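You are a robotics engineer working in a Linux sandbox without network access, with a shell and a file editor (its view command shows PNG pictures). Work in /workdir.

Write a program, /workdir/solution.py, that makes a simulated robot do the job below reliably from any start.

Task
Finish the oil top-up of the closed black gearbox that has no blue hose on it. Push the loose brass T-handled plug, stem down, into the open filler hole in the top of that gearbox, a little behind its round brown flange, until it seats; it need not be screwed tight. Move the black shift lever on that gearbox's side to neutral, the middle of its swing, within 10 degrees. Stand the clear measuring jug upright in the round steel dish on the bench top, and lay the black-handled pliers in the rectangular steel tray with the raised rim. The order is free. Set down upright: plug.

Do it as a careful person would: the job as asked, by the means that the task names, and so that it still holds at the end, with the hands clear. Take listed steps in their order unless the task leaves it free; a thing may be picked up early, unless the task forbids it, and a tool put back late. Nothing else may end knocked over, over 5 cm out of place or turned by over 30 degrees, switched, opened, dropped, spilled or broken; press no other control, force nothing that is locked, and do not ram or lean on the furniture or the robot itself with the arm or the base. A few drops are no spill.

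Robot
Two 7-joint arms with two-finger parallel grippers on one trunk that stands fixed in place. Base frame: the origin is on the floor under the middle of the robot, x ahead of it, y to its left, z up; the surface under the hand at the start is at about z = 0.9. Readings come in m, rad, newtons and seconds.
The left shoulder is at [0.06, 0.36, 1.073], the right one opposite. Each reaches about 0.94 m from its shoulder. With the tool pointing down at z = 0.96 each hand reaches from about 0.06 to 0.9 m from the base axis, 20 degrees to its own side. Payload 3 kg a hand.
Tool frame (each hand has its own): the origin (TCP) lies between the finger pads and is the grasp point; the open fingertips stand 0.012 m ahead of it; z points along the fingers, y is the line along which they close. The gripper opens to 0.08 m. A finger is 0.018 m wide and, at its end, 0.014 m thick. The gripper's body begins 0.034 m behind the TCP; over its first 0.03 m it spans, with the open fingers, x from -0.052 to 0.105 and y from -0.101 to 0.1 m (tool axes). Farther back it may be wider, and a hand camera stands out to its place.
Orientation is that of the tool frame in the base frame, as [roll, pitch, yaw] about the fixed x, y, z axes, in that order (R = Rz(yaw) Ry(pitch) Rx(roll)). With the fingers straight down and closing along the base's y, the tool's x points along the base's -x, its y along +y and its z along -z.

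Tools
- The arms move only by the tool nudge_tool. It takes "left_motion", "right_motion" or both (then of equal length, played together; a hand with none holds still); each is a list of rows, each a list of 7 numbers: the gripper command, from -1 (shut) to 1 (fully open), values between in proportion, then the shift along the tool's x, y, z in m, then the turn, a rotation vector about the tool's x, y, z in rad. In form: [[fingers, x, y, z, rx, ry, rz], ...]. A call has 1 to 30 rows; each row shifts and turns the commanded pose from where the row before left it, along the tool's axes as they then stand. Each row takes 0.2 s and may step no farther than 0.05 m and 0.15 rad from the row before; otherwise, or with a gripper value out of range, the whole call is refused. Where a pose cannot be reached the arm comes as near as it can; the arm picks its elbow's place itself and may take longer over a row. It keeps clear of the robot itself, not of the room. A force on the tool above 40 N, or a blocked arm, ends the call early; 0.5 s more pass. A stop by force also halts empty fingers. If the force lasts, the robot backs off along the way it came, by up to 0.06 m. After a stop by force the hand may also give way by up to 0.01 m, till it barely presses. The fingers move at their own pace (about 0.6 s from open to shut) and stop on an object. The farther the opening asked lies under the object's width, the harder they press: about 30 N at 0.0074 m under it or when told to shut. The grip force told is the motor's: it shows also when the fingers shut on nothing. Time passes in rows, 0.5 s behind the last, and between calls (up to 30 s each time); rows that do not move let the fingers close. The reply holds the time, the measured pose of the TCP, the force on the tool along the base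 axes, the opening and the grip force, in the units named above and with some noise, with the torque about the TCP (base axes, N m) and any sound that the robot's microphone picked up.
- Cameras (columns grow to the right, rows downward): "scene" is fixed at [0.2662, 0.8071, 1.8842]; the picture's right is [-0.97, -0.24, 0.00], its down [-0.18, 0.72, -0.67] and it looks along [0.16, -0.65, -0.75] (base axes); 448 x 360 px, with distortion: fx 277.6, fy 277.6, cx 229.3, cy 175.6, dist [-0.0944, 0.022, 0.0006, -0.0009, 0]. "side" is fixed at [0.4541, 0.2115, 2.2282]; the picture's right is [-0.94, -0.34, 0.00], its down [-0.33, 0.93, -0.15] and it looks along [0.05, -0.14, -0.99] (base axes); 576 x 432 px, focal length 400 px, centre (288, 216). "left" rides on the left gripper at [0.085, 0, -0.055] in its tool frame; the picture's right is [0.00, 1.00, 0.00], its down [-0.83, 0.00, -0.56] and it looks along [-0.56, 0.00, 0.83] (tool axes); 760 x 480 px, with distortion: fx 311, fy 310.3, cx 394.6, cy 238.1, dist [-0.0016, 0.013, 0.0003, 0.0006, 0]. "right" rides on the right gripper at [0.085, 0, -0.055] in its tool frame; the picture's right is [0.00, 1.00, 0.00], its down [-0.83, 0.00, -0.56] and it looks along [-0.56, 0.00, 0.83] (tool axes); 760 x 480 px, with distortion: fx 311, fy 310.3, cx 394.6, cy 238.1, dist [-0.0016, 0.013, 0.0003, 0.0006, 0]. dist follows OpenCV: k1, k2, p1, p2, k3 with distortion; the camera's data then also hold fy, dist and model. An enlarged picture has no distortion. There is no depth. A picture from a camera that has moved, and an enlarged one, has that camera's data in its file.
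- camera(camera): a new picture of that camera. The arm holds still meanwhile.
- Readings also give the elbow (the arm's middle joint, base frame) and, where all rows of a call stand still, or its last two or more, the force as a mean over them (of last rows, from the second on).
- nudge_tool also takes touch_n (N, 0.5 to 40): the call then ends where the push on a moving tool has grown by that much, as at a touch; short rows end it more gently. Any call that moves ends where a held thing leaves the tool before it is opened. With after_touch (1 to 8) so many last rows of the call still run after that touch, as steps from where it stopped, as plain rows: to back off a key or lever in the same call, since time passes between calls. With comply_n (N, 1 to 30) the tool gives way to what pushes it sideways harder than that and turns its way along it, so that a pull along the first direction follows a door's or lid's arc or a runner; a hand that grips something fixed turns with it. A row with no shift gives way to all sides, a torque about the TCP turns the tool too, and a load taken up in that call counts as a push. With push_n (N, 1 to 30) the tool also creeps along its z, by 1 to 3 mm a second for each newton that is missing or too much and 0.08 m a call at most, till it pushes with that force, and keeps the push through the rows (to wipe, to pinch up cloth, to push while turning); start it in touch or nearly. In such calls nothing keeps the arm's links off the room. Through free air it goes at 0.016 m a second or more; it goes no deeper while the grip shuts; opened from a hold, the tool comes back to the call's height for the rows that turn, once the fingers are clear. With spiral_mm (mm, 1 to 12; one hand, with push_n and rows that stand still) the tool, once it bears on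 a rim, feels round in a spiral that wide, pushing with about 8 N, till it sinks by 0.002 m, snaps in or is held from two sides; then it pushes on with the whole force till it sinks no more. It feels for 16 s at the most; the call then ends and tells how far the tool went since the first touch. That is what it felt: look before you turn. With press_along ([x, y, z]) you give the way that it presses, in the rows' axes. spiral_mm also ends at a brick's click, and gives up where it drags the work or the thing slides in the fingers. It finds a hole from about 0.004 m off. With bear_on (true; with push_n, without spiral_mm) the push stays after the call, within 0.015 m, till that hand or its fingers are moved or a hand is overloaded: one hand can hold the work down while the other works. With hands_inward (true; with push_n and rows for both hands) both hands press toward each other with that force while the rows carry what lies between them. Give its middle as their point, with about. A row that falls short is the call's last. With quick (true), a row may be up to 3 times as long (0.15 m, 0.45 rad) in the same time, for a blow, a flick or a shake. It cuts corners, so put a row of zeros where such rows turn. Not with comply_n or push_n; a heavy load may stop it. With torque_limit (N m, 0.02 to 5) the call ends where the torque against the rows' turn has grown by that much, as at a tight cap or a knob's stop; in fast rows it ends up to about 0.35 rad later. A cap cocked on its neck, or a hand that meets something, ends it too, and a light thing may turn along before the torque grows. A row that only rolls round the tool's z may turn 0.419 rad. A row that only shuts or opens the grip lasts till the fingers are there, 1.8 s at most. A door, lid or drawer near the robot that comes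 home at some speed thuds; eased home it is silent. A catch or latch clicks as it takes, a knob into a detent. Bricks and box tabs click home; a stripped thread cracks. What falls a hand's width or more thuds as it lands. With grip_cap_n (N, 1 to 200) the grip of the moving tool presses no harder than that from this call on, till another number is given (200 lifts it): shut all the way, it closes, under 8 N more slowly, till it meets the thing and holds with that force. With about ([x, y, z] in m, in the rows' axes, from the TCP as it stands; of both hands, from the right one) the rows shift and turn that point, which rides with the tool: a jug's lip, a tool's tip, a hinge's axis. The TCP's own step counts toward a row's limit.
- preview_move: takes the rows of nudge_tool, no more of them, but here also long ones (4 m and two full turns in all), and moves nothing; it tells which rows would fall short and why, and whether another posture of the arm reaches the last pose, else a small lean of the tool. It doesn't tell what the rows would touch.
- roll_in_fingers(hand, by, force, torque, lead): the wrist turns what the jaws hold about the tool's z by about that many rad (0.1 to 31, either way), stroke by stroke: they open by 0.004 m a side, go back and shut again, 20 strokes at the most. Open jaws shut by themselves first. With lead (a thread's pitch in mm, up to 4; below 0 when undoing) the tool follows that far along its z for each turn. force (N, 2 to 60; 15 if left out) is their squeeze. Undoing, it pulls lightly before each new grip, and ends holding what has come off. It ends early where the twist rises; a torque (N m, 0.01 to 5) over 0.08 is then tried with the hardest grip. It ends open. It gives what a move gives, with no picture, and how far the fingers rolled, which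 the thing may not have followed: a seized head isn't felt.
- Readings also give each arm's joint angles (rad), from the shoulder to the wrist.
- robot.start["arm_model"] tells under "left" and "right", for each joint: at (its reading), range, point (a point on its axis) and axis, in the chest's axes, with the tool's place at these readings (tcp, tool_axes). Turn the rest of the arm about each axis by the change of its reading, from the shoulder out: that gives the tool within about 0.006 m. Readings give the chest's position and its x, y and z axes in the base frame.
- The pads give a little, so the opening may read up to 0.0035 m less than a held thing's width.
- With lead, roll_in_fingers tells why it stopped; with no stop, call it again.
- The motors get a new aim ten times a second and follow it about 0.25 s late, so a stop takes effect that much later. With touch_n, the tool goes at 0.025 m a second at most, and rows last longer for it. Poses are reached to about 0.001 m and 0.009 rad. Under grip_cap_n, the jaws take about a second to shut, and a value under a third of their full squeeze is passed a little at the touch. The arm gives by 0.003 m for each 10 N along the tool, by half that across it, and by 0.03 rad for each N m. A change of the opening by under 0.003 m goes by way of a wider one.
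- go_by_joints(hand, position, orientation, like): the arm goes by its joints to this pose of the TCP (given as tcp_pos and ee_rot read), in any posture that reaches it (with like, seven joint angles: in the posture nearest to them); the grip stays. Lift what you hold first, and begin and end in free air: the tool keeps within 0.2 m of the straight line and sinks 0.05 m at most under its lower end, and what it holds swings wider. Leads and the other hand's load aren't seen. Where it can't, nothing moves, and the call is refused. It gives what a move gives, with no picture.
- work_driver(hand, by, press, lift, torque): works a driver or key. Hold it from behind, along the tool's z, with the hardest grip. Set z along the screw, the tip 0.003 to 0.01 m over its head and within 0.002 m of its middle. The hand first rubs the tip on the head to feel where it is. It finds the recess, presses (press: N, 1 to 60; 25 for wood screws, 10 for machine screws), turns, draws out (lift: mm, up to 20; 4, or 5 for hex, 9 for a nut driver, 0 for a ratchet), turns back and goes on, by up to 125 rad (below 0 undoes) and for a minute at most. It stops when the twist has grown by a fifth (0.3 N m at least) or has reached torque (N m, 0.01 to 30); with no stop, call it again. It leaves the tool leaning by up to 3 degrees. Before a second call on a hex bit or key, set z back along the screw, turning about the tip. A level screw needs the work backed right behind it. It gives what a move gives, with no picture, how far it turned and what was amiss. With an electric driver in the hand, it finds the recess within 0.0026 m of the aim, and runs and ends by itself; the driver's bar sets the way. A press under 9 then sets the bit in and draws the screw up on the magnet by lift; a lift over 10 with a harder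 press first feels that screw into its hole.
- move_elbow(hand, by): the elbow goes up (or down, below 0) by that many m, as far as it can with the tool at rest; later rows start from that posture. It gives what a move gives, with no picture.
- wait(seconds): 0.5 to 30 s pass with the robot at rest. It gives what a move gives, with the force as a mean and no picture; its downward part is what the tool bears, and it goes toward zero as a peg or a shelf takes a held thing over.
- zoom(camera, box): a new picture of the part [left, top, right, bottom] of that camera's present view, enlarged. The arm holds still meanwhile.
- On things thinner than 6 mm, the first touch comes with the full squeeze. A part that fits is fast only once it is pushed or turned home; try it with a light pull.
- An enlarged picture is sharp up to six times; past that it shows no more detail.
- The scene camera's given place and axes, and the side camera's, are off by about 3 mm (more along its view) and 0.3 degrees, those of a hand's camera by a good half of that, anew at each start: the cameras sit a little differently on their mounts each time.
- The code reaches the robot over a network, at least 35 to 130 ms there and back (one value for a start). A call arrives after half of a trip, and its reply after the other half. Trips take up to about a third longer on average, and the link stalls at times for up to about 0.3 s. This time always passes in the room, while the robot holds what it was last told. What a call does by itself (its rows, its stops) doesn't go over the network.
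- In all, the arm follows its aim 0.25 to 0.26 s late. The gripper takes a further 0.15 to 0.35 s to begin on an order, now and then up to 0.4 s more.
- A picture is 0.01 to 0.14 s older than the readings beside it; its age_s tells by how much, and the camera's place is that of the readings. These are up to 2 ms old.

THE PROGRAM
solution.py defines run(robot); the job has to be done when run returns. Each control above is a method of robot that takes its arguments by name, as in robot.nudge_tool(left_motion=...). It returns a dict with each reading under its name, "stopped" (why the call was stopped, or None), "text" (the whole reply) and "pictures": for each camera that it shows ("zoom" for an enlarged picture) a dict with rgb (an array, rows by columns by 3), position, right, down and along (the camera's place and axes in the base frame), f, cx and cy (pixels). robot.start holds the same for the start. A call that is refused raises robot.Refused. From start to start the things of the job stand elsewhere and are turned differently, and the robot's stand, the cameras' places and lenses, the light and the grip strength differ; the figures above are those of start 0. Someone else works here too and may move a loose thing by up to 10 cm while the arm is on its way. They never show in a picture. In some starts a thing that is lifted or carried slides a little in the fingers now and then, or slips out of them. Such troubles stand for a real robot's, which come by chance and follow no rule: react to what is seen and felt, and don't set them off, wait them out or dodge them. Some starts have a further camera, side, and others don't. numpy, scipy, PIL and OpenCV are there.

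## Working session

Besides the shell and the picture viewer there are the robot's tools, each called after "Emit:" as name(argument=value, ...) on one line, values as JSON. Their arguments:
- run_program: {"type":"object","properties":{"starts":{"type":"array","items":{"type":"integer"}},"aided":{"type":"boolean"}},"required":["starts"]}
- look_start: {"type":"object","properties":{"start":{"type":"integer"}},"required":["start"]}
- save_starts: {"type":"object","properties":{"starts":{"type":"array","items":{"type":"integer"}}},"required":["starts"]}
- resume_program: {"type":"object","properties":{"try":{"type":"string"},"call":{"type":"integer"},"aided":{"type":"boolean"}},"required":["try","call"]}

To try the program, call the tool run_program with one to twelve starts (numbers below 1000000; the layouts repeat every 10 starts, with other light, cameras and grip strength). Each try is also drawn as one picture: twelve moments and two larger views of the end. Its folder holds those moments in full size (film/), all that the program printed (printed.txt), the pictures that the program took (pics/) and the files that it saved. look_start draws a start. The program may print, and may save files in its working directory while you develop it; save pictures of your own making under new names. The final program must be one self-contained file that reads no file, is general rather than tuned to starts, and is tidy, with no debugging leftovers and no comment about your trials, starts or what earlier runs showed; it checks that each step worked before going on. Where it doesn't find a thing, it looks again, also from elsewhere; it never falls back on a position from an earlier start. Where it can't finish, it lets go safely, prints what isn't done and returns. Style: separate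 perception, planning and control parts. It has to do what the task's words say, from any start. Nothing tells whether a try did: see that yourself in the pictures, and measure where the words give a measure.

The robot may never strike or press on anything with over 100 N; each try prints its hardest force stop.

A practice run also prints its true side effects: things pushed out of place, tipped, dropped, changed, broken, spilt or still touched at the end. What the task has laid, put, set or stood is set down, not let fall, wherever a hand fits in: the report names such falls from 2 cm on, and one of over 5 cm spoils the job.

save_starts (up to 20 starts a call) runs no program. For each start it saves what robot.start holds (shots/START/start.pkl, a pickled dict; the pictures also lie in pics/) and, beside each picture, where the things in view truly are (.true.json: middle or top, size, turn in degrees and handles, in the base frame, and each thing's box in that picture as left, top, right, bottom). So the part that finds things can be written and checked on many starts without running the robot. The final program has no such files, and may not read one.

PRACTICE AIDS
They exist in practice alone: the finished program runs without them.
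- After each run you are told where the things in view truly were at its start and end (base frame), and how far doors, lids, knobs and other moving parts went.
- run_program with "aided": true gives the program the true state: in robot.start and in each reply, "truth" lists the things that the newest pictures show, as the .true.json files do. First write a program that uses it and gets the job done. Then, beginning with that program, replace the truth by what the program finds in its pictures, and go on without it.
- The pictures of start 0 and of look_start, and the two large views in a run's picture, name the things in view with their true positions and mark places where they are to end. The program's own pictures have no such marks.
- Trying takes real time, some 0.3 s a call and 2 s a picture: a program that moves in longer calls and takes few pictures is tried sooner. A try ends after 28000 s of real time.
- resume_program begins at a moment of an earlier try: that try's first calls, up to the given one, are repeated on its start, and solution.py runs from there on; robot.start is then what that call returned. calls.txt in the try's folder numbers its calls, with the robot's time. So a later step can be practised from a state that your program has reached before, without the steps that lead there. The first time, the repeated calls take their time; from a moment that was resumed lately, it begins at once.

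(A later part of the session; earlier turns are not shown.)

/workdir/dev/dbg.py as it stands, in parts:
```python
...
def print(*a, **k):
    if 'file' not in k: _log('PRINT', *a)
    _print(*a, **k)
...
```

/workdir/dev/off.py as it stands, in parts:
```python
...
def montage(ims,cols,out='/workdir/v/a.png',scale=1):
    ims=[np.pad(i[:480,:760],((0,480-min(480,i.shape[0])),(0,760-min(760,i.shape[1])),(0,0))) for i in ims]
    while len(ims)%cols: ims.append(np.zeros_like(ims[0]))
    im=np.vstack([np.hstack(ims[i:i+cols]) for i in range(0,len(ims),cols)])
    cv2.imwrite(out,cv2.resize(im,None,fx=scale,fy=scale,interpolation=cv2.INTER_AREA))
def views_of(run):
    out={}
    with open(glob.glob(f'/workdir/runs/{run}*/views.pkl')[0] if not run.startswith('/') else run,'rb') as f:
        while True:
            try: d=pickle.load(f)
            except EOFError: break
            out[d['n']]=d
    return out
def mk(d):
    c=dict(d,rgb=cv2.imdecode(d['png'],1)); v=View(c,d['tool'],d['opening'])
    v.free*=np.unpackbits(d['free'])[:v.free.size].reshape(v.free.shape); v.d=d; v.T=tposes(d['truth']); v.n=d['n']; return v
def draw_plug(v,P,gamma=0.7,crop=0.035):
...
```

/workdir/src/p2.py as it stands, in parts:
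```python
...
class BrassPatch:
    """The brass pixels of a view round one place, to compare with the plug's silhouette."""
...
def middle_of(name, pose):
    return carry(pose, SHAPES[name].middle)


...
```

```bash
cd /workdir; for s in 30 32 34 38; do echo == $s; grep "DROP\|LIES\|PRINT\|plans_\|held\|CAL\|hanging\|STOP stopped\|preview" runs/017_start$s/log.txt | cut -c1-190 | awk '!(/plans_to_goal plug 0|plans_to_stand plug 0/)' | head -32; done
```

```text
== 30
[ 19  18.8] plans_to_goal plug 5 [('l', 3.9, -90), ('l', 4.46, -90), ('r', 6.27, 89), ('l', 7.62, -90)] 0.0s
[ 38  45.1] DROP at [0.4394 0.1482 1.2395]
[ 38  45.1] PRINT plug: the plug slipped out of the fingers
[ 46  53.5] LIES [0.441, 0.15, 0.918] 0 -90.0 seen (array([0.441, 0.151, 0.917]), 0) hole [0.613 0.047]
[ 46  53.5] plans_to_goal plug 5 [('l', 3.91, -90), ('l', 4.46, -90), ('r', 6.28, 89), ('l', 7.86, -90)] 0.0s
[ 58  69.6] PRINT plug: the plug slipped out of the fingers
[ 69  80.4] plans_to_stand plug 2 [('l', 5.29, -99), ('r', 6.05, 80)] 0.0s
[ 84 103.8] hanging plug (0.4119,0.1001,0.9075) y-9 t13 err[0.9 4.1 2.5] 1
[ 90 110.1] plans_to_goal plug 5 [('l', 3.96, -10), ('l', 4.29, -10), ('r', 5.58, -10), ('l', 6.08, -190)] 0.0s
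[108 130.6] DROP at [0.4087 0.1011 1.179 ]
[108 130.6] PRINT plug: the plug slipped out of the fingers
[115 137.7] LIES [0.411, 0.101, 0.918] 0 -11.0 seen (array([0.411, 0.102, 0.917]), 0) hole [0.613 0.047]
[115 137.7] plans_to_goal plug 5 [('l', 3.96, -10), ('l', 4.29, -10), ('r', 5.59, -10), ('l', 6.28, -190)] 0.0s
[133 161.6] DROP at [0.5833 0.0578 1.2774]
[133 161.6] PRINT plug: the plug slipped out of the fingers
[138 165.6] LIES [0.585, 0.057, 1.204] 0 -26.0 seen (array([0.579, 0.056, 1.206]), 0) hole [0.613 0.047]
[138 165.6] plans_to_goal plug 6 [('l', 4.74, -23), ('l', 4.81, -23), ('l', 5.84, -203), ('l', 6.26, -203)] 0.0s
[157 181.8] held same plug (0.6143,0.0468,1.2177) y152 t0 err[-2.7  2.8  2.7] -0 [ 4.5  1.3 29.5] seen [ 0.1  1.1 36.3] -> [ 4.5  1.3 29.5] score0 [0.79] true tilt 1
[163 204.3] CAL False left [-1.9 -6.8 -4.6]
[171 208.1] held SLID plug (0.6116,0.0482,1.2175) y151 t11 err[-3.4  3.2  4.5] 0 [ 4.5  1.3 29.5] seen [ 0.1  1.1 36.3] -> [ 5.4  1.2 25. ] score0 [0.73] true tilt 1
[179 232.8] CAL False left [-3.4  5.2 -4.1]
[187 236.5] held SLID plug (0.6299,0.0473,1.2173) y-178 t42 err[ 5.9  1.3 13.3] -0 [ 4.5  1.3 29.5] seen [ 0.1  1.1 36.3] -> [-8.2  1.4 25.8] score0 [0.42] true tilt 37
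[194 262.4]    mv l 5 {'push_n': 12, 'spiral_mm': 4} [0.6191 0.0462 1.2201] w 0.0076 j7 -2.402 STOP stopped in row 5 (left hand): it sank and bears again, or is held from two sides; the comm
[194 262.4] CAL True left [ 6.7  2.2 -1.8]
== 32
[ 25  19.9] plans_to_goal plug 3 [('l', 3.57, -90), ('l', 4.14, -90), ('l', 6.96, -90)] 0.0s
[ 43  46.8] DROP at [0.5747 0.1193 1.2778]
[ 43  46.8] PRINT plug: the plug slipped out of the fingers
[ 48  51.2] LIES [0.716, 0.285, 0.91] 112 -169.0 seen (array([0.718, 0.284, 0.91 ]), 113) hole [0.616 0.095]
[ 48  51.2] plans_to_goal plug 4 [('l', 3.97, 10), ('l', 4.16, 10), ('l', 4.65, -169), ('l', 4.82, -169)] 0.0s
[ 48  51.2] plans_to_put_aside plug 4 [('l', 5.87, -79), ('l', 7.13, -191), ('l', 7.42, -101), ('l', 8.09, 55)] 0.1s
[ 49  51.2] PRINT plug: no free way for the left hand
[ 52  51.2] plans_to_goal plug 4 [('l', 3.98, 11), ('l', 4.21, 11), ('l', 4.65, -168), ('l', 4.86, -168)] 0.0s
[ 52  51.2] plans_to_put_aside plug 4 [('l', 5.88, -78), ('l', 7.12, -191), ('l', 7.36, -101), ('l', 8.08, 56)] 0.1s
[ 53  51.2] PRINT plug: no free way for the left hand
[ 56  51.2] plans_to_goal plug 4 [('l', 3.98, 10), ('l', 4.16, 10), ('l', 4.65, -169), ('l', 4.83, -169)] 0.0s
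[ 56  51.2] plans_to_put_aside plug 4 [('l', 5.86, -79), ('l', 7.13, -191), ('l', 7.41, -101), ('l', 8.09, 55)] 0.1s
[ 57  51.2] PRINT plug: no free way for the left hand
[ 60  51.2] plans_to_goal plug 4 [('l', 3.98, 11), ('l', 4.22, 11), ('l', 4.65, -168), ('l', 4.87, -168)] 0.0s
[ 60  51.2] plans_to_put_aside plug 4 [('l', 5.88, -78), ('l', 7.12, -191), ('l', 7.31, -101), ('l', 8.07, 56)] 0.1s
[ 61  51.2] PRINT plug: no free way for the left hand
[ 64  51.2] plans_to_goal plug 4 [('l', 3.98, 10), ('l', 4.19, 10), ('l', 4.65, -169), ('l', 4.84, -169)] 0.0s
[ 64  51.2] plans_to_put_aside plug 4 [('l', 5.87, -79), ('l', 7.13, -191), ('l', 7.38, -101), ('l', 8.08, 55)] 0.1s
[ 65  51.2] PRINT plug: no free way for the left hand
[ 68  51.2] plans_to_goal plug 4 [('l', 3.98, 11), ('l', 4.21, 11), ('l', 4.65, -168), ('l', 4.86, -168)] 0.0s
[ 68  51.2] plans_to_put_aside plug 4 [('l', 5.87, -78), ('l', 7.12, -191), ('l', 7.33, -101), ('l', 8.07, 56)] 0.1s
[ 69  51.2] PRINT plug: no free way for the left hand
[ 72  51.2] plans_to_goal plug 4 [('l', 3.98, 10), ('l', 4.19, 10), ('l', 4.65, -169), ('l', 4.85, -169)] 0.0s
[ 72  51.2] plans_to_put_aside plug 4 [('l', 5.86, -79), ('l', 7.13, -191), ('l', 7.36, -101), ('l', 8.08, 55)] 0.1s
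[ 73  51.2] PRINT plug: no free way for the left hand
[ 76  51.2] plans_to_goal plug 4 [('l', 3.98, 11), ('l', 4.22, 11), ('l', 4.65, -168), ('l', 4.87, -168)] 0.0s
[ 76  51.2] plans_to_put_aside plug 4 [('l', 5.88, -78), ('l', 7.12, -191), ('l', 7.32, -101), ('l', 8.07, 56)] 0.1s
[ 77  51.2] PRINT plug: no free way for the left hand
[ 80  51.2] plans_to_goal plug 4 [('l', 3.98, 10), ('l', 4.17, 10), ('l', 4.65, -169), ('l', 4.83, -169)] 0.0s
[ 80  51.2] plans_to_put_aside plug 4 [('l', 5.85, -79), ('l', 7.13, -191), ('l', 7.38, -101), ('l', 8.09, 55)] 0.1s
[ 81  51.2] PRINT plug: no free way for the left hand
== 34
[ 25  20.6] plans_to_goal plug 6 [('l', 3.31, -89), ('l', 3.91, -89), ('r', 4.5, 90), ('r', 5.53, 90)] 0.1s
[ 42  42.1] DROP at [0.391  0.1489 1.1179]
[ 42  42.1] PRINT plug: the plug slipped out of the fingers
[ 52  50.5] LIES [0.304, 0.049, 0.91] 113 -158.0 seen (array([0.306, 0.05 , 0.91 ]), 113) hole [0.566 0.045]
[ 52  50.5] plans_to_stand plug 5 [('l', 2.16, -67), ('r', 2.41, 112), ('l', 3.22, -67), ('r', 3.37, 112)] 0.0s
[ 65  69.2] hanging plug (0.3054,0.0441,0.9073) y22 t16 err[-0.6  4.1  3.3] 2
[ 71  75.5] plans_to_goal plug 12 [('l', 3.65, 20), ('l', 3.75, -159), ('l', 4.02, 20), ('r', 4.14, 20)] 0.1s
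[ 85  91.6] PRINT plug: the plug slipped out of the fingers
[ 86  92.3]    mv l 7  [0.3051 0.0522 1.2803] w 0.0 j7 0.977 STOP stopped in row 1 (left hand): the held thing left the tool; the commanded pose is now the measured one 
[ 86  92.3] PRINT plug: stopped in row 1 (left hand): the held thing left the tool; the commanded pose is now the measured one
[ 93  95.6] plans_to_goal plug 12 [('l', 3.62, 17), ('l', 3.79, -162), ('l', 3.99, 17), ('r', 4.17, 17)] 0.1s
[110 114.9] DROP at [0.3028 0.047  1.0778]
[110 114.9] PRINT plug: the plug slipped out of the fingers
[119 122.1] LIES [0.301, 0.046, 0.918] 0 -163.0 seen (array([0.304, 0.045, 0.917]), 0) hole [0.566 0.045]
[119 122.1] plans_to_goal plug 12 [('l', 3.63, 17), ('l', 3.79, -162), ('l', 4.0, 17), ('r', 4.17, 17)] 0.1s
[136 143.6] DROP at [0.3532 0.0459 1.2775]
[136 143.6] PRINT plug: the plug slipped out of the fingers
[163 165.1] LIES [0.352, -0.182, 0.915] 66 97.0 seen (array([ 0.348, -0.177,  0.914]), 73) hole [0.566 0.045]
[163 165.1] plans_to_goal plug 2 [('l', 5.03, -85), ('r', 6.49, 94)] 0.0s
[163 165.1] plans_to_goal plug 4 [('l', 3.26, -85), ('l', 3.85, -85), ('r', 4.29, 94), ('r', 5.29, 94)] 0.0s
[163 165.1] plans_to_goal plug 1 [('l', 6.8, -85)] 0.0s
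[163 165.1] plans_to_goal plug 2 [('l', 4.62, -85), ('r', 5.91, 94)] 0.0s
[163 165.1] plans_to_goal plug 6 [('l', 3.14, -85), ('l', 3.72, -85), ('l', 4.16, -85), ('r', 4.17, 94)] 0.0s
[163 165.1] plans_to_goal plug 6 [('l', 3.22, -85), ('l', 3.8, -85), ('r', 4.09, 94), ('l', 4.24, -85)] 0.0s
[163 165.1] plans_to_goal plug 6 [('l', 3.08, -85), ('l', 3.67, -85), ('l', 4.1, -85), ('r', 4.88, 94)] 0.0s
[163 165.1] plans_to_goal plug 6 [('l', 3.1, -85), ('l', 3.98, -85), ('l', 4.12, -85), ('r', 4.61, 94)] 0.0s
[163 165.1] plans_to_goal plug 6 [('l', 3.3, -85), ('l', 3.88, -85), ('r', 4.01, 94), ('l', 4.32, -85)] 0.0s
[163 165.1] plans_to_goal plug 5 [('l', 4.05, -85), ('l', 4.47, -85), ('r', 4.5, 94), ('r', 5.06, 94)] 0.0s
[163 165.1] plans_to_goal plug 5 [('l', 3.38, -85), ('l', 3.96, -85), ('l', 4.4, -85), ('r', 5.57, 94)] 0.0s
[163 165.1] plans_to_goal plug 2 [('l', 3.72, -85), ('l', 4.04, -85)] 0.0s
[163 165.1] plans_to_goal plug 6 [('l', 2.77, -85), ('l', 3.34, -85), ('l', 3.61, 94), ('l', 3.79, -85)] 0.1s
[163 165.1] plans_to_goal plug 6 [('l', 2.65, -85), ('l', 3.23, -85), ('l', 3.47, 94), ('l', 3.97, -85)] 0.1s
== 38
[ 21  20.4] plans_to_goal plug 5 [('l', 2.89, -90), ('l', 3.7, -90), ('r', 6.04, 89), ('l', 6.82, -90)] 0.0s
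[ 39  46.3] DROP at [0.5374 0.1103 1.2773]
[ 39  46.3] PRINT plug: the plug slipped out of the fingers
[ 47  50.9] LIES [0.545, 0.408, 0.91] 113 -116.0 seen (array([0.546, 0.405, 0.91 ]), 113) hole [0.562 0.095]
[ 47  50.9] plans_to_goal plug 6 [('l', 4.63, -115), ('l', 4.69, -115), ('l', 5.39, 64), ('l', 5.82, 64)] 0.1s
[ 47  50.9] plans_to_goal plug 10 [('l', 2.92, -115), ('l', 3.65, 64), ('l', 3.71, -115), ('l', 3.76, -115)] 0.1s
[ 47  50.9] plans_to_goal plug 2 [('l', 5.8, -115), ('l', 6.96, 64)] 0.0s
[ 47  50.9] plans_to_goal plug 10 [('l', 2.99, -115), ('l', 3.61, 64), ('l', 3.68, -115), ('l', 3.82, -115)] 0.1s
[ 47  50.9] plans_to_goal plug 7 [('l', 4.73, -115), ('l', 4.8, -115), ('l', 5.37, -115), ('r', 6.25, 64)] 0.0s
[ 47  50.9] plans_to_goal plug 10 [('l', 2.86, -115), ('l', 3.51, 64), ('l', 3.55, -115), ('l', 3.69, -115)] 0.1s
[ 47  50.9] plans_to_goal plug 10 [('l', 3.11, -115), ('l', 3.72, 64), ('l', 3.95, -115), ('l', 5.05, 64)] 0.1s
[ 47  50.9] plans_to_goal plug 9 [('l', 3.15, -115), ('l', 3.61, -115), ('l', 3.92, 64), ('l', 4.09, -115)] 0.1s
[ 47  50.9] plans_to_goal plug 10 [('l', 2.93, -115), ('l', 3.49, 64), ('l', 3.62, -115), ('l', 3.77, -115)] 0.1s
[ 47  50.9] plans_to_goal plug 3 [('l', 4.68, -115), ('r', 5.97, 64), ('r', 7.14, 244)] 0.0s
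[ 47  50.9] plans_to_goal plug 10 [('l', 3.06, -115), ('l', 3.63, 64), ('l', 3.65, -115), ('l', 3.92, -115)] 0.1s
[ 47  50.9] plans_to_goal plug 7 [('l', 2.86, -115), ('l', 3.55, -115), ('l', 3.69, -115), ('r', 5.01, 64)] 0.0s
[ 47  50.9] plans_to_goal plug 10 [('l', 3.65, -115), ('l', 4.27, -115), ('l', 4.34, 64), ('l', 4.42, -115)] 0.1s
[ 47  50.9] plans_to_goal plug 7 [('l', 2.93, -115), ('l', 3.62, -115), ('l', 3.76, -115), ('r', 4.93, 64)] 0.0s
[ 47  50.9] plans_to_goal plug 10 [('l', 4.02, -115), ('l', 4.61, -115), ('l', 4.62, 64), ('l', 4.81, -115)] 0.1s
[ 47  50.9] plans_to_goal plug 3 [('l', 4.57, -115), ('r', 5.7, 64), ('l', 5.92, -115)] 0.0s
[ 47  50.9] plans_to_goal plug 7 [('l', 3.0, -115), ('l', 3.69, -115), ('l', 3.84, -115), ('r', 4.84, 64)] 0.0s
[ 47  50.9] plans_to_goal plug 3 [('l', 4.42, -115), ('r', 5.4, 64), ('l', 5.68, -115)] 0.0s
[ 47  50.9] plans_to_goal plug 5 [('l', 3.08, -115), ('l', 3.77, -115), ('l', 3.91, -115), ('r', 4.78, 64)] 0.0s
[ 47  50.9] plans_to_goal plug 2 [('l', 6.08, -115), ('r', 7.48, 64)] 0.0s
[ 47  50.9] plans_to_goal plug 2 [('l', 3.97, -115), ('l', 4.15, -115)] 0.0s
[ 47  50.9] plans_to_goal plug 5 [('l', 3.15, -115), ('l', 3.84, -115), ('l', 3.99, -115), ('r', 5.55, 64)] 0.0s
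[ 47  50.9] plans_to_goal plug 1 [('l', 5.89, -115)] 0.0s
[ 47  50.9] plans_to_goal plug 3 [('l', 3.36, -115), ('l', 4.86, -115), ('l', 4.9, -115)] 0.0s
[ 47  50.9] plans_to_goal plug 3 [('l', 3.23, -115), ('l', 4.07, -115), ('l', 5.8, -115)] 0.0s
[ 47  50.9] plans_to_goal plug 4 [('l', 3.31, -115), ('l', 3.41, -115), ('l', 3.53, 64), ('l', 3.93, 64)] 0.0s
[ 47  50.9] plans_to_put_aside plug 0 [] 2.8s
[ 47  50.9] PRINT plug: no way to take the plug
```

```bash
cd /workdir; awk '{n=substr($0,2,3)+0} n>=50 && n<=59' runs/017_start30/log.txt | cut -c1-170 | grep -v sight; echo; awk '{n=substr($0,2,3)+0} n>=77 && n<=87' runs/017_start34/log.txt | cut -c1-170| grep -v sight; echo;  awk '{n=substr($0,2,3)+0} n>=138 && n<=199' runs/017_start30/log.txt | cut -c1-190| grep -v sight
```

```text
[ 50  61.1]   fit [50] 0.91 plug (0.4405,0.1503,0.8996) y91 t0 err[-0.5  0.3 -0.4] 1
[ 50  61.1]   fit [50] 0.91 plug (0.4408,0.1503,0.8996) y90 t0 err[-0.2  0.3 -0.4] -0
[ 50  61.1]   fit [50] 0.92 plug (0.4407,0.1513,0.9028) y91 t2 err[-0.3  1.3  2.8] 1
[ 51  63.0]    mv l 4  [0.4388 0.1499 0.9641] w 0.0366 j7 -1.091  
[ 52  63.8]    mv l 1  [0.4405 0.1506 0.9648] w 0.0366 j7 -1.096  
[ 53  63.8]   fit [53] 0.90 plug (0.4409,0.1496,0.8996) y89 t0 err[-0.1 -0.4 -0.4] -1
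[ 53  63.8]   fit [50, 53] 0.90 plug (0.4409,0.1498,0.8996) y90 t0 err[-0.1 -0.2 -0.4] -0
[ 54  66.3]    mv l 8 {'touch_n': 3} [0.4411 0.1505 0.9304] w 0.0366 j7 -1.089  
[ 55  66.3]   fit [55] 0.82 plug (0.4408,0.1495,0.8996) y89 t0 err[-0.2 -0.5 -0.4] -1
[ 56  67.7]    mv l 1 {'grip_cap_n': 200} [0.4413 0.1505 0.9306] w 0.0075 j7 -1.094  
[ 57  67.7]   fit [57] 0.81 plug (0.4411,0.1498,0.8996) y90 t0 err[ 0.1 -0.2 -0.4] -0
[ 57  67.7]   fit [57] 0.82 plug (0.4411,0.1506,0.9001) y90 t4 err[0.1 0.6 0.1] -0
[ 58  69.6]    mv l 5  [0.4423 0.1509 0.9914] w 0.0 j7 -1.108  
[ 58  69.6] PRINT plug: the plug slipped out of the fingers
[ 59  70.8]    mv l 1 {'grip_cap_n': 200} [0.4424 0.1509 0.9911] w 0.0249 j7 -1.108  

[ 77  82.4]    mv l 1  [0.3045 0.0476 0.9647] w 0.0356 j7 0.993  
[ 78  82.4]   fit [78] 0.96 plug (0.3052,0.0480,0.8996) y21 t0 err[ 2.2  0.  -0.4] 1
[ 78  82.4]   fit [75, 78] 0.93 plug (0.3051,0.0478,0.8996) y20 t0 err[ 2.1 -0.2 -0.4] -0
[ 79  84.8]    mv l 8 {'touch_n': 3} [0.3062 0.0486 0.9298] w 0.0356 j7 1.014  
[ 80  84.8]   fit [80] 0.94 plug (0.3049,0.0478,0.8996) y20 t0 err[ 1.9 -0.2 -0.4] 0
[ 81  86.2]    mv l 1 {'grip_cap_n': 200} [0.3062 0.0486 0.9299] w 0.0074 j7 1.014  
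[ 82  86.2]   fit [82] 0.95 plug (0.3054,0.0470,0.8996) y20 t0 err[ 2.4 -1.  -0.4] 1
[ 82  86.2]   fit [82] 0.95 plug (0.3051,0.0469,0.8995) y20 t4 err[ 2.1 -1.1 -0.5] 1
[ 83  88.2]    mv l 6  [0.305  0.0493 0.9892] w 0.0074 j7 0.958  
[ 85  91.6]    mv l 14  [0.3051 0.0515 1.28  ] w 0.0 j7 0.977  ['heard: thud']
[ 85  91.6] PRINT plug: the plug slipped out of the fingers
[ 86  92.3]    mv l 7  [0.3051 0.0522 1.2803] w 0.0 j7 0.977 STOP stopped in row 1 (left hand): the held thing left the tool; the commanded pose is now the measured one 
[ 86  92.3] PRINT plug: stopped in row 1 (left hand): the held thing left the tool; the commanded pose is now the measured one
[ 87  94.1]    mv l 6  [0.3099 0.2689 1.3699] w 0.0 j7 0.302  

[138 165.6]   fit [138] 0.83 plug (0.5794,0.0557,1.1886) y156 t0 err[-5.6 -1.3  2.6] 2
[138 165.6]   fit [138] 0.84 plug (0.5795,0.0557,1.1886) y156 t0 err[-5.5 -1.3  2.6] 2
[138 165.6]   fit [138] 0.85 plug (0.5849,0.0608,1.1851) y154 t1 err[-0.1  3.8 -0.9] -0
[138 165.6] LIES [0.585, 0.057, 1.204] 0 -26.0 seen (array([0.579, 0.056, 1.206]), 0) hole [0.613 0.047]
[138 165.6] plans_to_goal plug 6 [('l', 4.74, -23), ('l', 4.81, -23), ('l', 5.84, -203), ('l', 6.26, -203)] 0.0s
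[140 169.8]    mv l 9  [0.559  0.0668 1.3277] w 0.0359 j7 0.117  
[141 169.8]   fit [141] 0.89 plug (0.5824,0.0584,1.1886) y155 t0 err[-2.6  1.4  2.6] 1
[141 169.8]   fit [141] 0.89 plug (0.5824,0.0585,1.1886) y155 t0 err[-2.6  1.5  2.6] 1
[141 169.8]   fit [141] 0.90 plug (0.5841,0.0580,1.1863) y156 t1 err[-0.9  1.   0.3] 2
[142 171.8]    mv l 4  [0.5765 0.0632 1.2542] w 0.0359 j7 0.079  
[143 172.6]    mv l 1  [0.5766 0.0619 1.2517] w 0.0359 j7 0.091  
[144 173.4]    mv l 1  [0.5748 0.0614 1.2533] w 0.0359 j7 0.082  
[145 173.4]   fit [145] 0.88 plug (0.5816,0.0594,1.1886) y155 t0 err[-3.4  2.4  2.6] 1
[145 173.4]   fit [141, 145] 0.88 plug (0.5819,0.0588,1.1886) y154 t0 err[-3.1  1.8  2.6] 0
[146 175.7]    mv l 7 {'touch_n': 3} [0.5797 0.0583 1.2189] w 0.0359 j7 0.077  
[147 175.7]   fit [147] 0.73 plug (0.5808,0.0598,1.1886) y153 t0 err[-4.2  2.8  2.6] -1
[148 177.3]    mv l 1 {'grip_cap_n': 200} [0.5799 0.0583 1.2184] w 0.0075 j7 0.077  
[149 177.3]   fit [149] 0.81 plug (0.5819,0.0588,1.1886) y154 t0 err[-2.1  2.8  2.6] 0
[149 177.3]   fit [149] 0.89 plug (0.5869,0.0562,1.1828) y154 t5 err[ 2.9  0.2 -3.2] 0
[150 179.3]    mv l 6  [0.5681 0.064  1.278 ] w 0.0075 j7 0.07  
[152 180.4]    mv l 2  [0.6083 0.0469 1.2785] w 0.0075 j7 0.061  
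[153 180.4]   fit [153] 1.13 filler (0.6154,0.0472,0.9000) y2 t0 err[-1.6  0.7  0. ] 2
[155 181.8]    mv l 2  [0.6123 0.0465 1.2475] w 0.0075 j7 0.058  
[156 181.8]   fit [153, 156] 1.11 filler (0.6154,0.0472,0.9000) y2 t0 err[-1.6  0.7  0. ] 2
[157 181.8]   fit [157] 0.80 plug (0.6190,0.0440,1.2127) y152 t4 err[ 2.   0.  -2.3] -0
[157 181.8] held same plug (0.6143,0.0468,1.2177) y152 t0 err[-2.7  2.8  2.7] -0 [ 4.5  1.3 29.5] seen [ 0.1  1.1 36.3] -> [ 4.5  1.3 29.5] score0 [0.79] true tilt 1
[159 183.7]    mv l 4 {'touch_n': 4} [0.6111 0.0458 1.2302] w 0.0075 j7 0.059  
[160 184.5]    mv l 1  [0.6134 0.0465 1.2283] w 0.0075 j7 0.049  
[161 185.9]    mv l 9 {'touch_n': 4} [0.614  0.0467 1.2264] w 0.0075 j7 0.049 STOP touch 
[162 187.5]    mv l 5 {'push_n': 12} [0.614  0.0468 1.2262] w 0.0075 j7 0.047  
[163 204.3]    mv l 5 {'push_n': 12, 'spiral_mm': 4} [0.611  0.0404 1.2237] w 0.0075 j7 0.052  
[163 204.3] CAL False left [-1.9 -6.8 -4.6]
[164 205.5]    mv l 3  [0.61   0.0405 1.2389] w 0.0075 j7 0.056  
[166 206.8]    mv l 2  [0.6127 0.0462 1.2732] w 0.0075 j7 0.058  
[167 206.8]   fit [167] 1.13 filler (0.6154,0.0471,0.9000) y2 t0 err[-1.6  0.6  0. ] 2
[169 208.1]    mv l 2  [0.6115 0.0468 1.2431] w 0.0075 j7 0.054  
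[170 208.1]   fit [167, 170] 1.10 filler (0.6154,0.0471,0.9000) y2 t0 err[-1.6  0.6  0. ] 2
[171 208.1]   fit [171] 0.79 plug (0.6154,0.0459,1.2107) y151 t17 err[ 0.4  0.9 -2.3] 0
[171 208.1] held SLID plug (0.6116,0.0482,1.2175) y151 t11 err[-3.4  3.2  4.5] 0 [ 4.5  1.3 29.5] seen [ 0.1  1.1 36.3] -> [ 5.4  1.2 25. ] score0 [0.73] true tilt 1
[173 210.7]    mv l 7 {'touch_n': 4} [0.6121 0.0462 1.2258] w 0.0075 j7 0.691  
[174 211.5]    mv l 1  [0.6115 0.0452 1.2239] w 0.0075 j7 0.693  
[175 212.3]    mv l 1  [0.6112 0.0469 1.2227] w 0.0075 j7 0.696  
[176 213.1]    mv l 1  [0.6112 0.0452 1.2234] w 0.0075 j7 0.695  
[177 214.4]    mv l 9 {'touch_n': 4} [0.6106 0.0452 1.2223] w 0.0075 j7 0.696 STOP touch 
[178 216.0]    mv l 5 {'push_n': 12} [0.6116 0.0451 1.2223] w 0.0075 j7 0.696  
[179 232.8]    mv l 5 {'push_n': 12, 'spiral_mm': 4} [0.6125 0.051  1.2193] w 0.0076 j7 0.717  
[179 232.8] CAL False left [-3.4  5.2 -4.1]
[180 234.1]    mv l 3  [0.614  0.052  1.2339] w 0.0076 j7 0.702  
[182 235.2]    mv l 2  [0.6122 0.0467 1.2693] w 0.0076 j7 0.665  
[183 235.2]   fit [183] 1.01 filler (0.6149,0.0467,0.9000) y2 t0 err[-2.1  0.2  0. ] 2
[185 236.5]    mv l 2  [0.6129 0.0455 1.2384] w 0.0076 j7 0.682  
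[186 236.5]   fit [183, 186] 0.93 filler (0.6147,0.0469,0.9000) y2 t0 err[-2.3  0.4  0. ] 2
[187 236.5]   fit [187] 0.93 plug (0.6380,0.0474,1.2168) y-178 t37 err[14.   1.4 12.8] -0
[187 236.5] held SLID plug (0.6299,0.0473,1.2173) y-178 t42 err[ 5.9  1.3 13.3] -0 [ 4.5  1.3 29.5] seen [ 0.1  1.1 36.3] -> [-8.2  1.4 25.8] score0 [0.42] true tilt 37
[189 243.8]    mv l 30 {'touch_n': 4} [0.6131 0.0494 1.2296] w 0.0076 j7 -2.154  
[190 245.0]    mv l 3 {'touch_n': 4} [0.6119 0.0488 1.2294] w 0.0076 j7 -2.461  
[191 245.8]    mv l 1  [0.6135 0.0484 1.2249] w 0.0076 j7 -2.457  
[192 247.0]    mv l 9 {'touch_n': 4} [0.6135 0.0485 1.2247] w 0.0076 j7 -2.457 STOP touch 
[193 248.6]    mv l 5 {'push_n': 12} [0.6138 0.0482 1.2246] w 0.0076 j7 -2.459  
[194 262.4]    mv l 5 {'push_n': 12, 'spiral_mm': 4} [0.6191 0.0462 1.2201] w 0.0076 j7 -2.402 STOP stopped in row 5 (left hand): it sank and bears again, or is held from two sides; the comm
[194 262.4] CAL True left [ 6.7  2.2 -1.8]
[195 263.8]    mv l 1 {'grip_cap_n': 200} [0.6191 0.0462 1.2201] w 0.0358 j7 -2.402  
[196 265.1]    mv l 3  [0.6062 0.045  1.2515] w 0.0358 j7 -2.417  
[197 266.1]    mv l 2  [0.5786 0.0453 1.323 ] w 0.0358 j7 -2.44  
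[198 266.1]   fit [198] 0.95 plug (0.6156,0.0457,1.1931) y4 t1 err[-1.4 -0.3  4.1] 0
[198 266.1]   fit [198] 0.95 plug (0.6150,0.0458,1.1886) y4 t0 err[-2.  -0.2 -0.4] -0
[198 266.1]   fit [198] 0.95 plug (0.6150,0.0458,1.1889) y4 t0 err[-2.  -0.2 -0.1] -0
[199 272.4]    mv l 26  [0.3099 0.2691 1.3688] w 0.0358 j7 -0.037  
```

```bash
cd /workdir/dev && cat > w4.py <<'E'
from off import *
V=views_of('017_start30'); ims=[]; ref=None
H=V[157]['held']
for n in (149,157,171,187):
    v=mk(V[n]); d=V[n]; P=d['tool']@H
    p=BrassPatch(v,middle_of('plug',P))
    if ref is None: ref=p
    print(n,d['truth']['oil filler plug'], np.minimum(ref.brass,p.brass).sum()/np.maximum(ref.brass,p.brass).sum())
    ims.append(draw_plug(v,P))
    w=mk(V[n]); b=v.brass; w.rgb=np.dstack([(b*255).astype(np.uint8)]*3); w.rgb[...,2]=np.maximum(w.rgb[...,2],(1-v.free)*120); ims.append(draw_plug(w,P))
montage(ims,4,scale=0.5)
E
python w4.py
```

```text
149 {'name': 'oil filler plug', 'centre': [0.584, 0.056, 1.204], 'size': [0.044, 0.023, 0.037], 'yaw': -26.0, 'tilt': 1, 'foot_top_z': [1.186, 1.223]} 1.0
157 {'name': 'oil filler plug', 'centre': [0.617, 0.044, 1.234], 'size': [0.044, 0.023, 0.037], 'yaw': -28.0, 'tilt': 1, 'foot_top_z': [1.215, 1.252]} 0.8454414
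171 {'name': 'oil filler plug', 'centre': [0.615, 0.045, 1.232], 'size': [0.044, 0.023, 0.037], 'yaw': -29.0, 'tilt': 1, 'foot_top_z': [1.213, 1.251]} 0.72825664
187 {'name': 'oil filler plug', 'centre': [0.624, 0.046, 1.232], 'size': [0.044, 0.023, 0.037], 'yaw': 2.0, 'tilt': 37, 'foot_top_z': [1.204, 1.26]} 0.33726093
```

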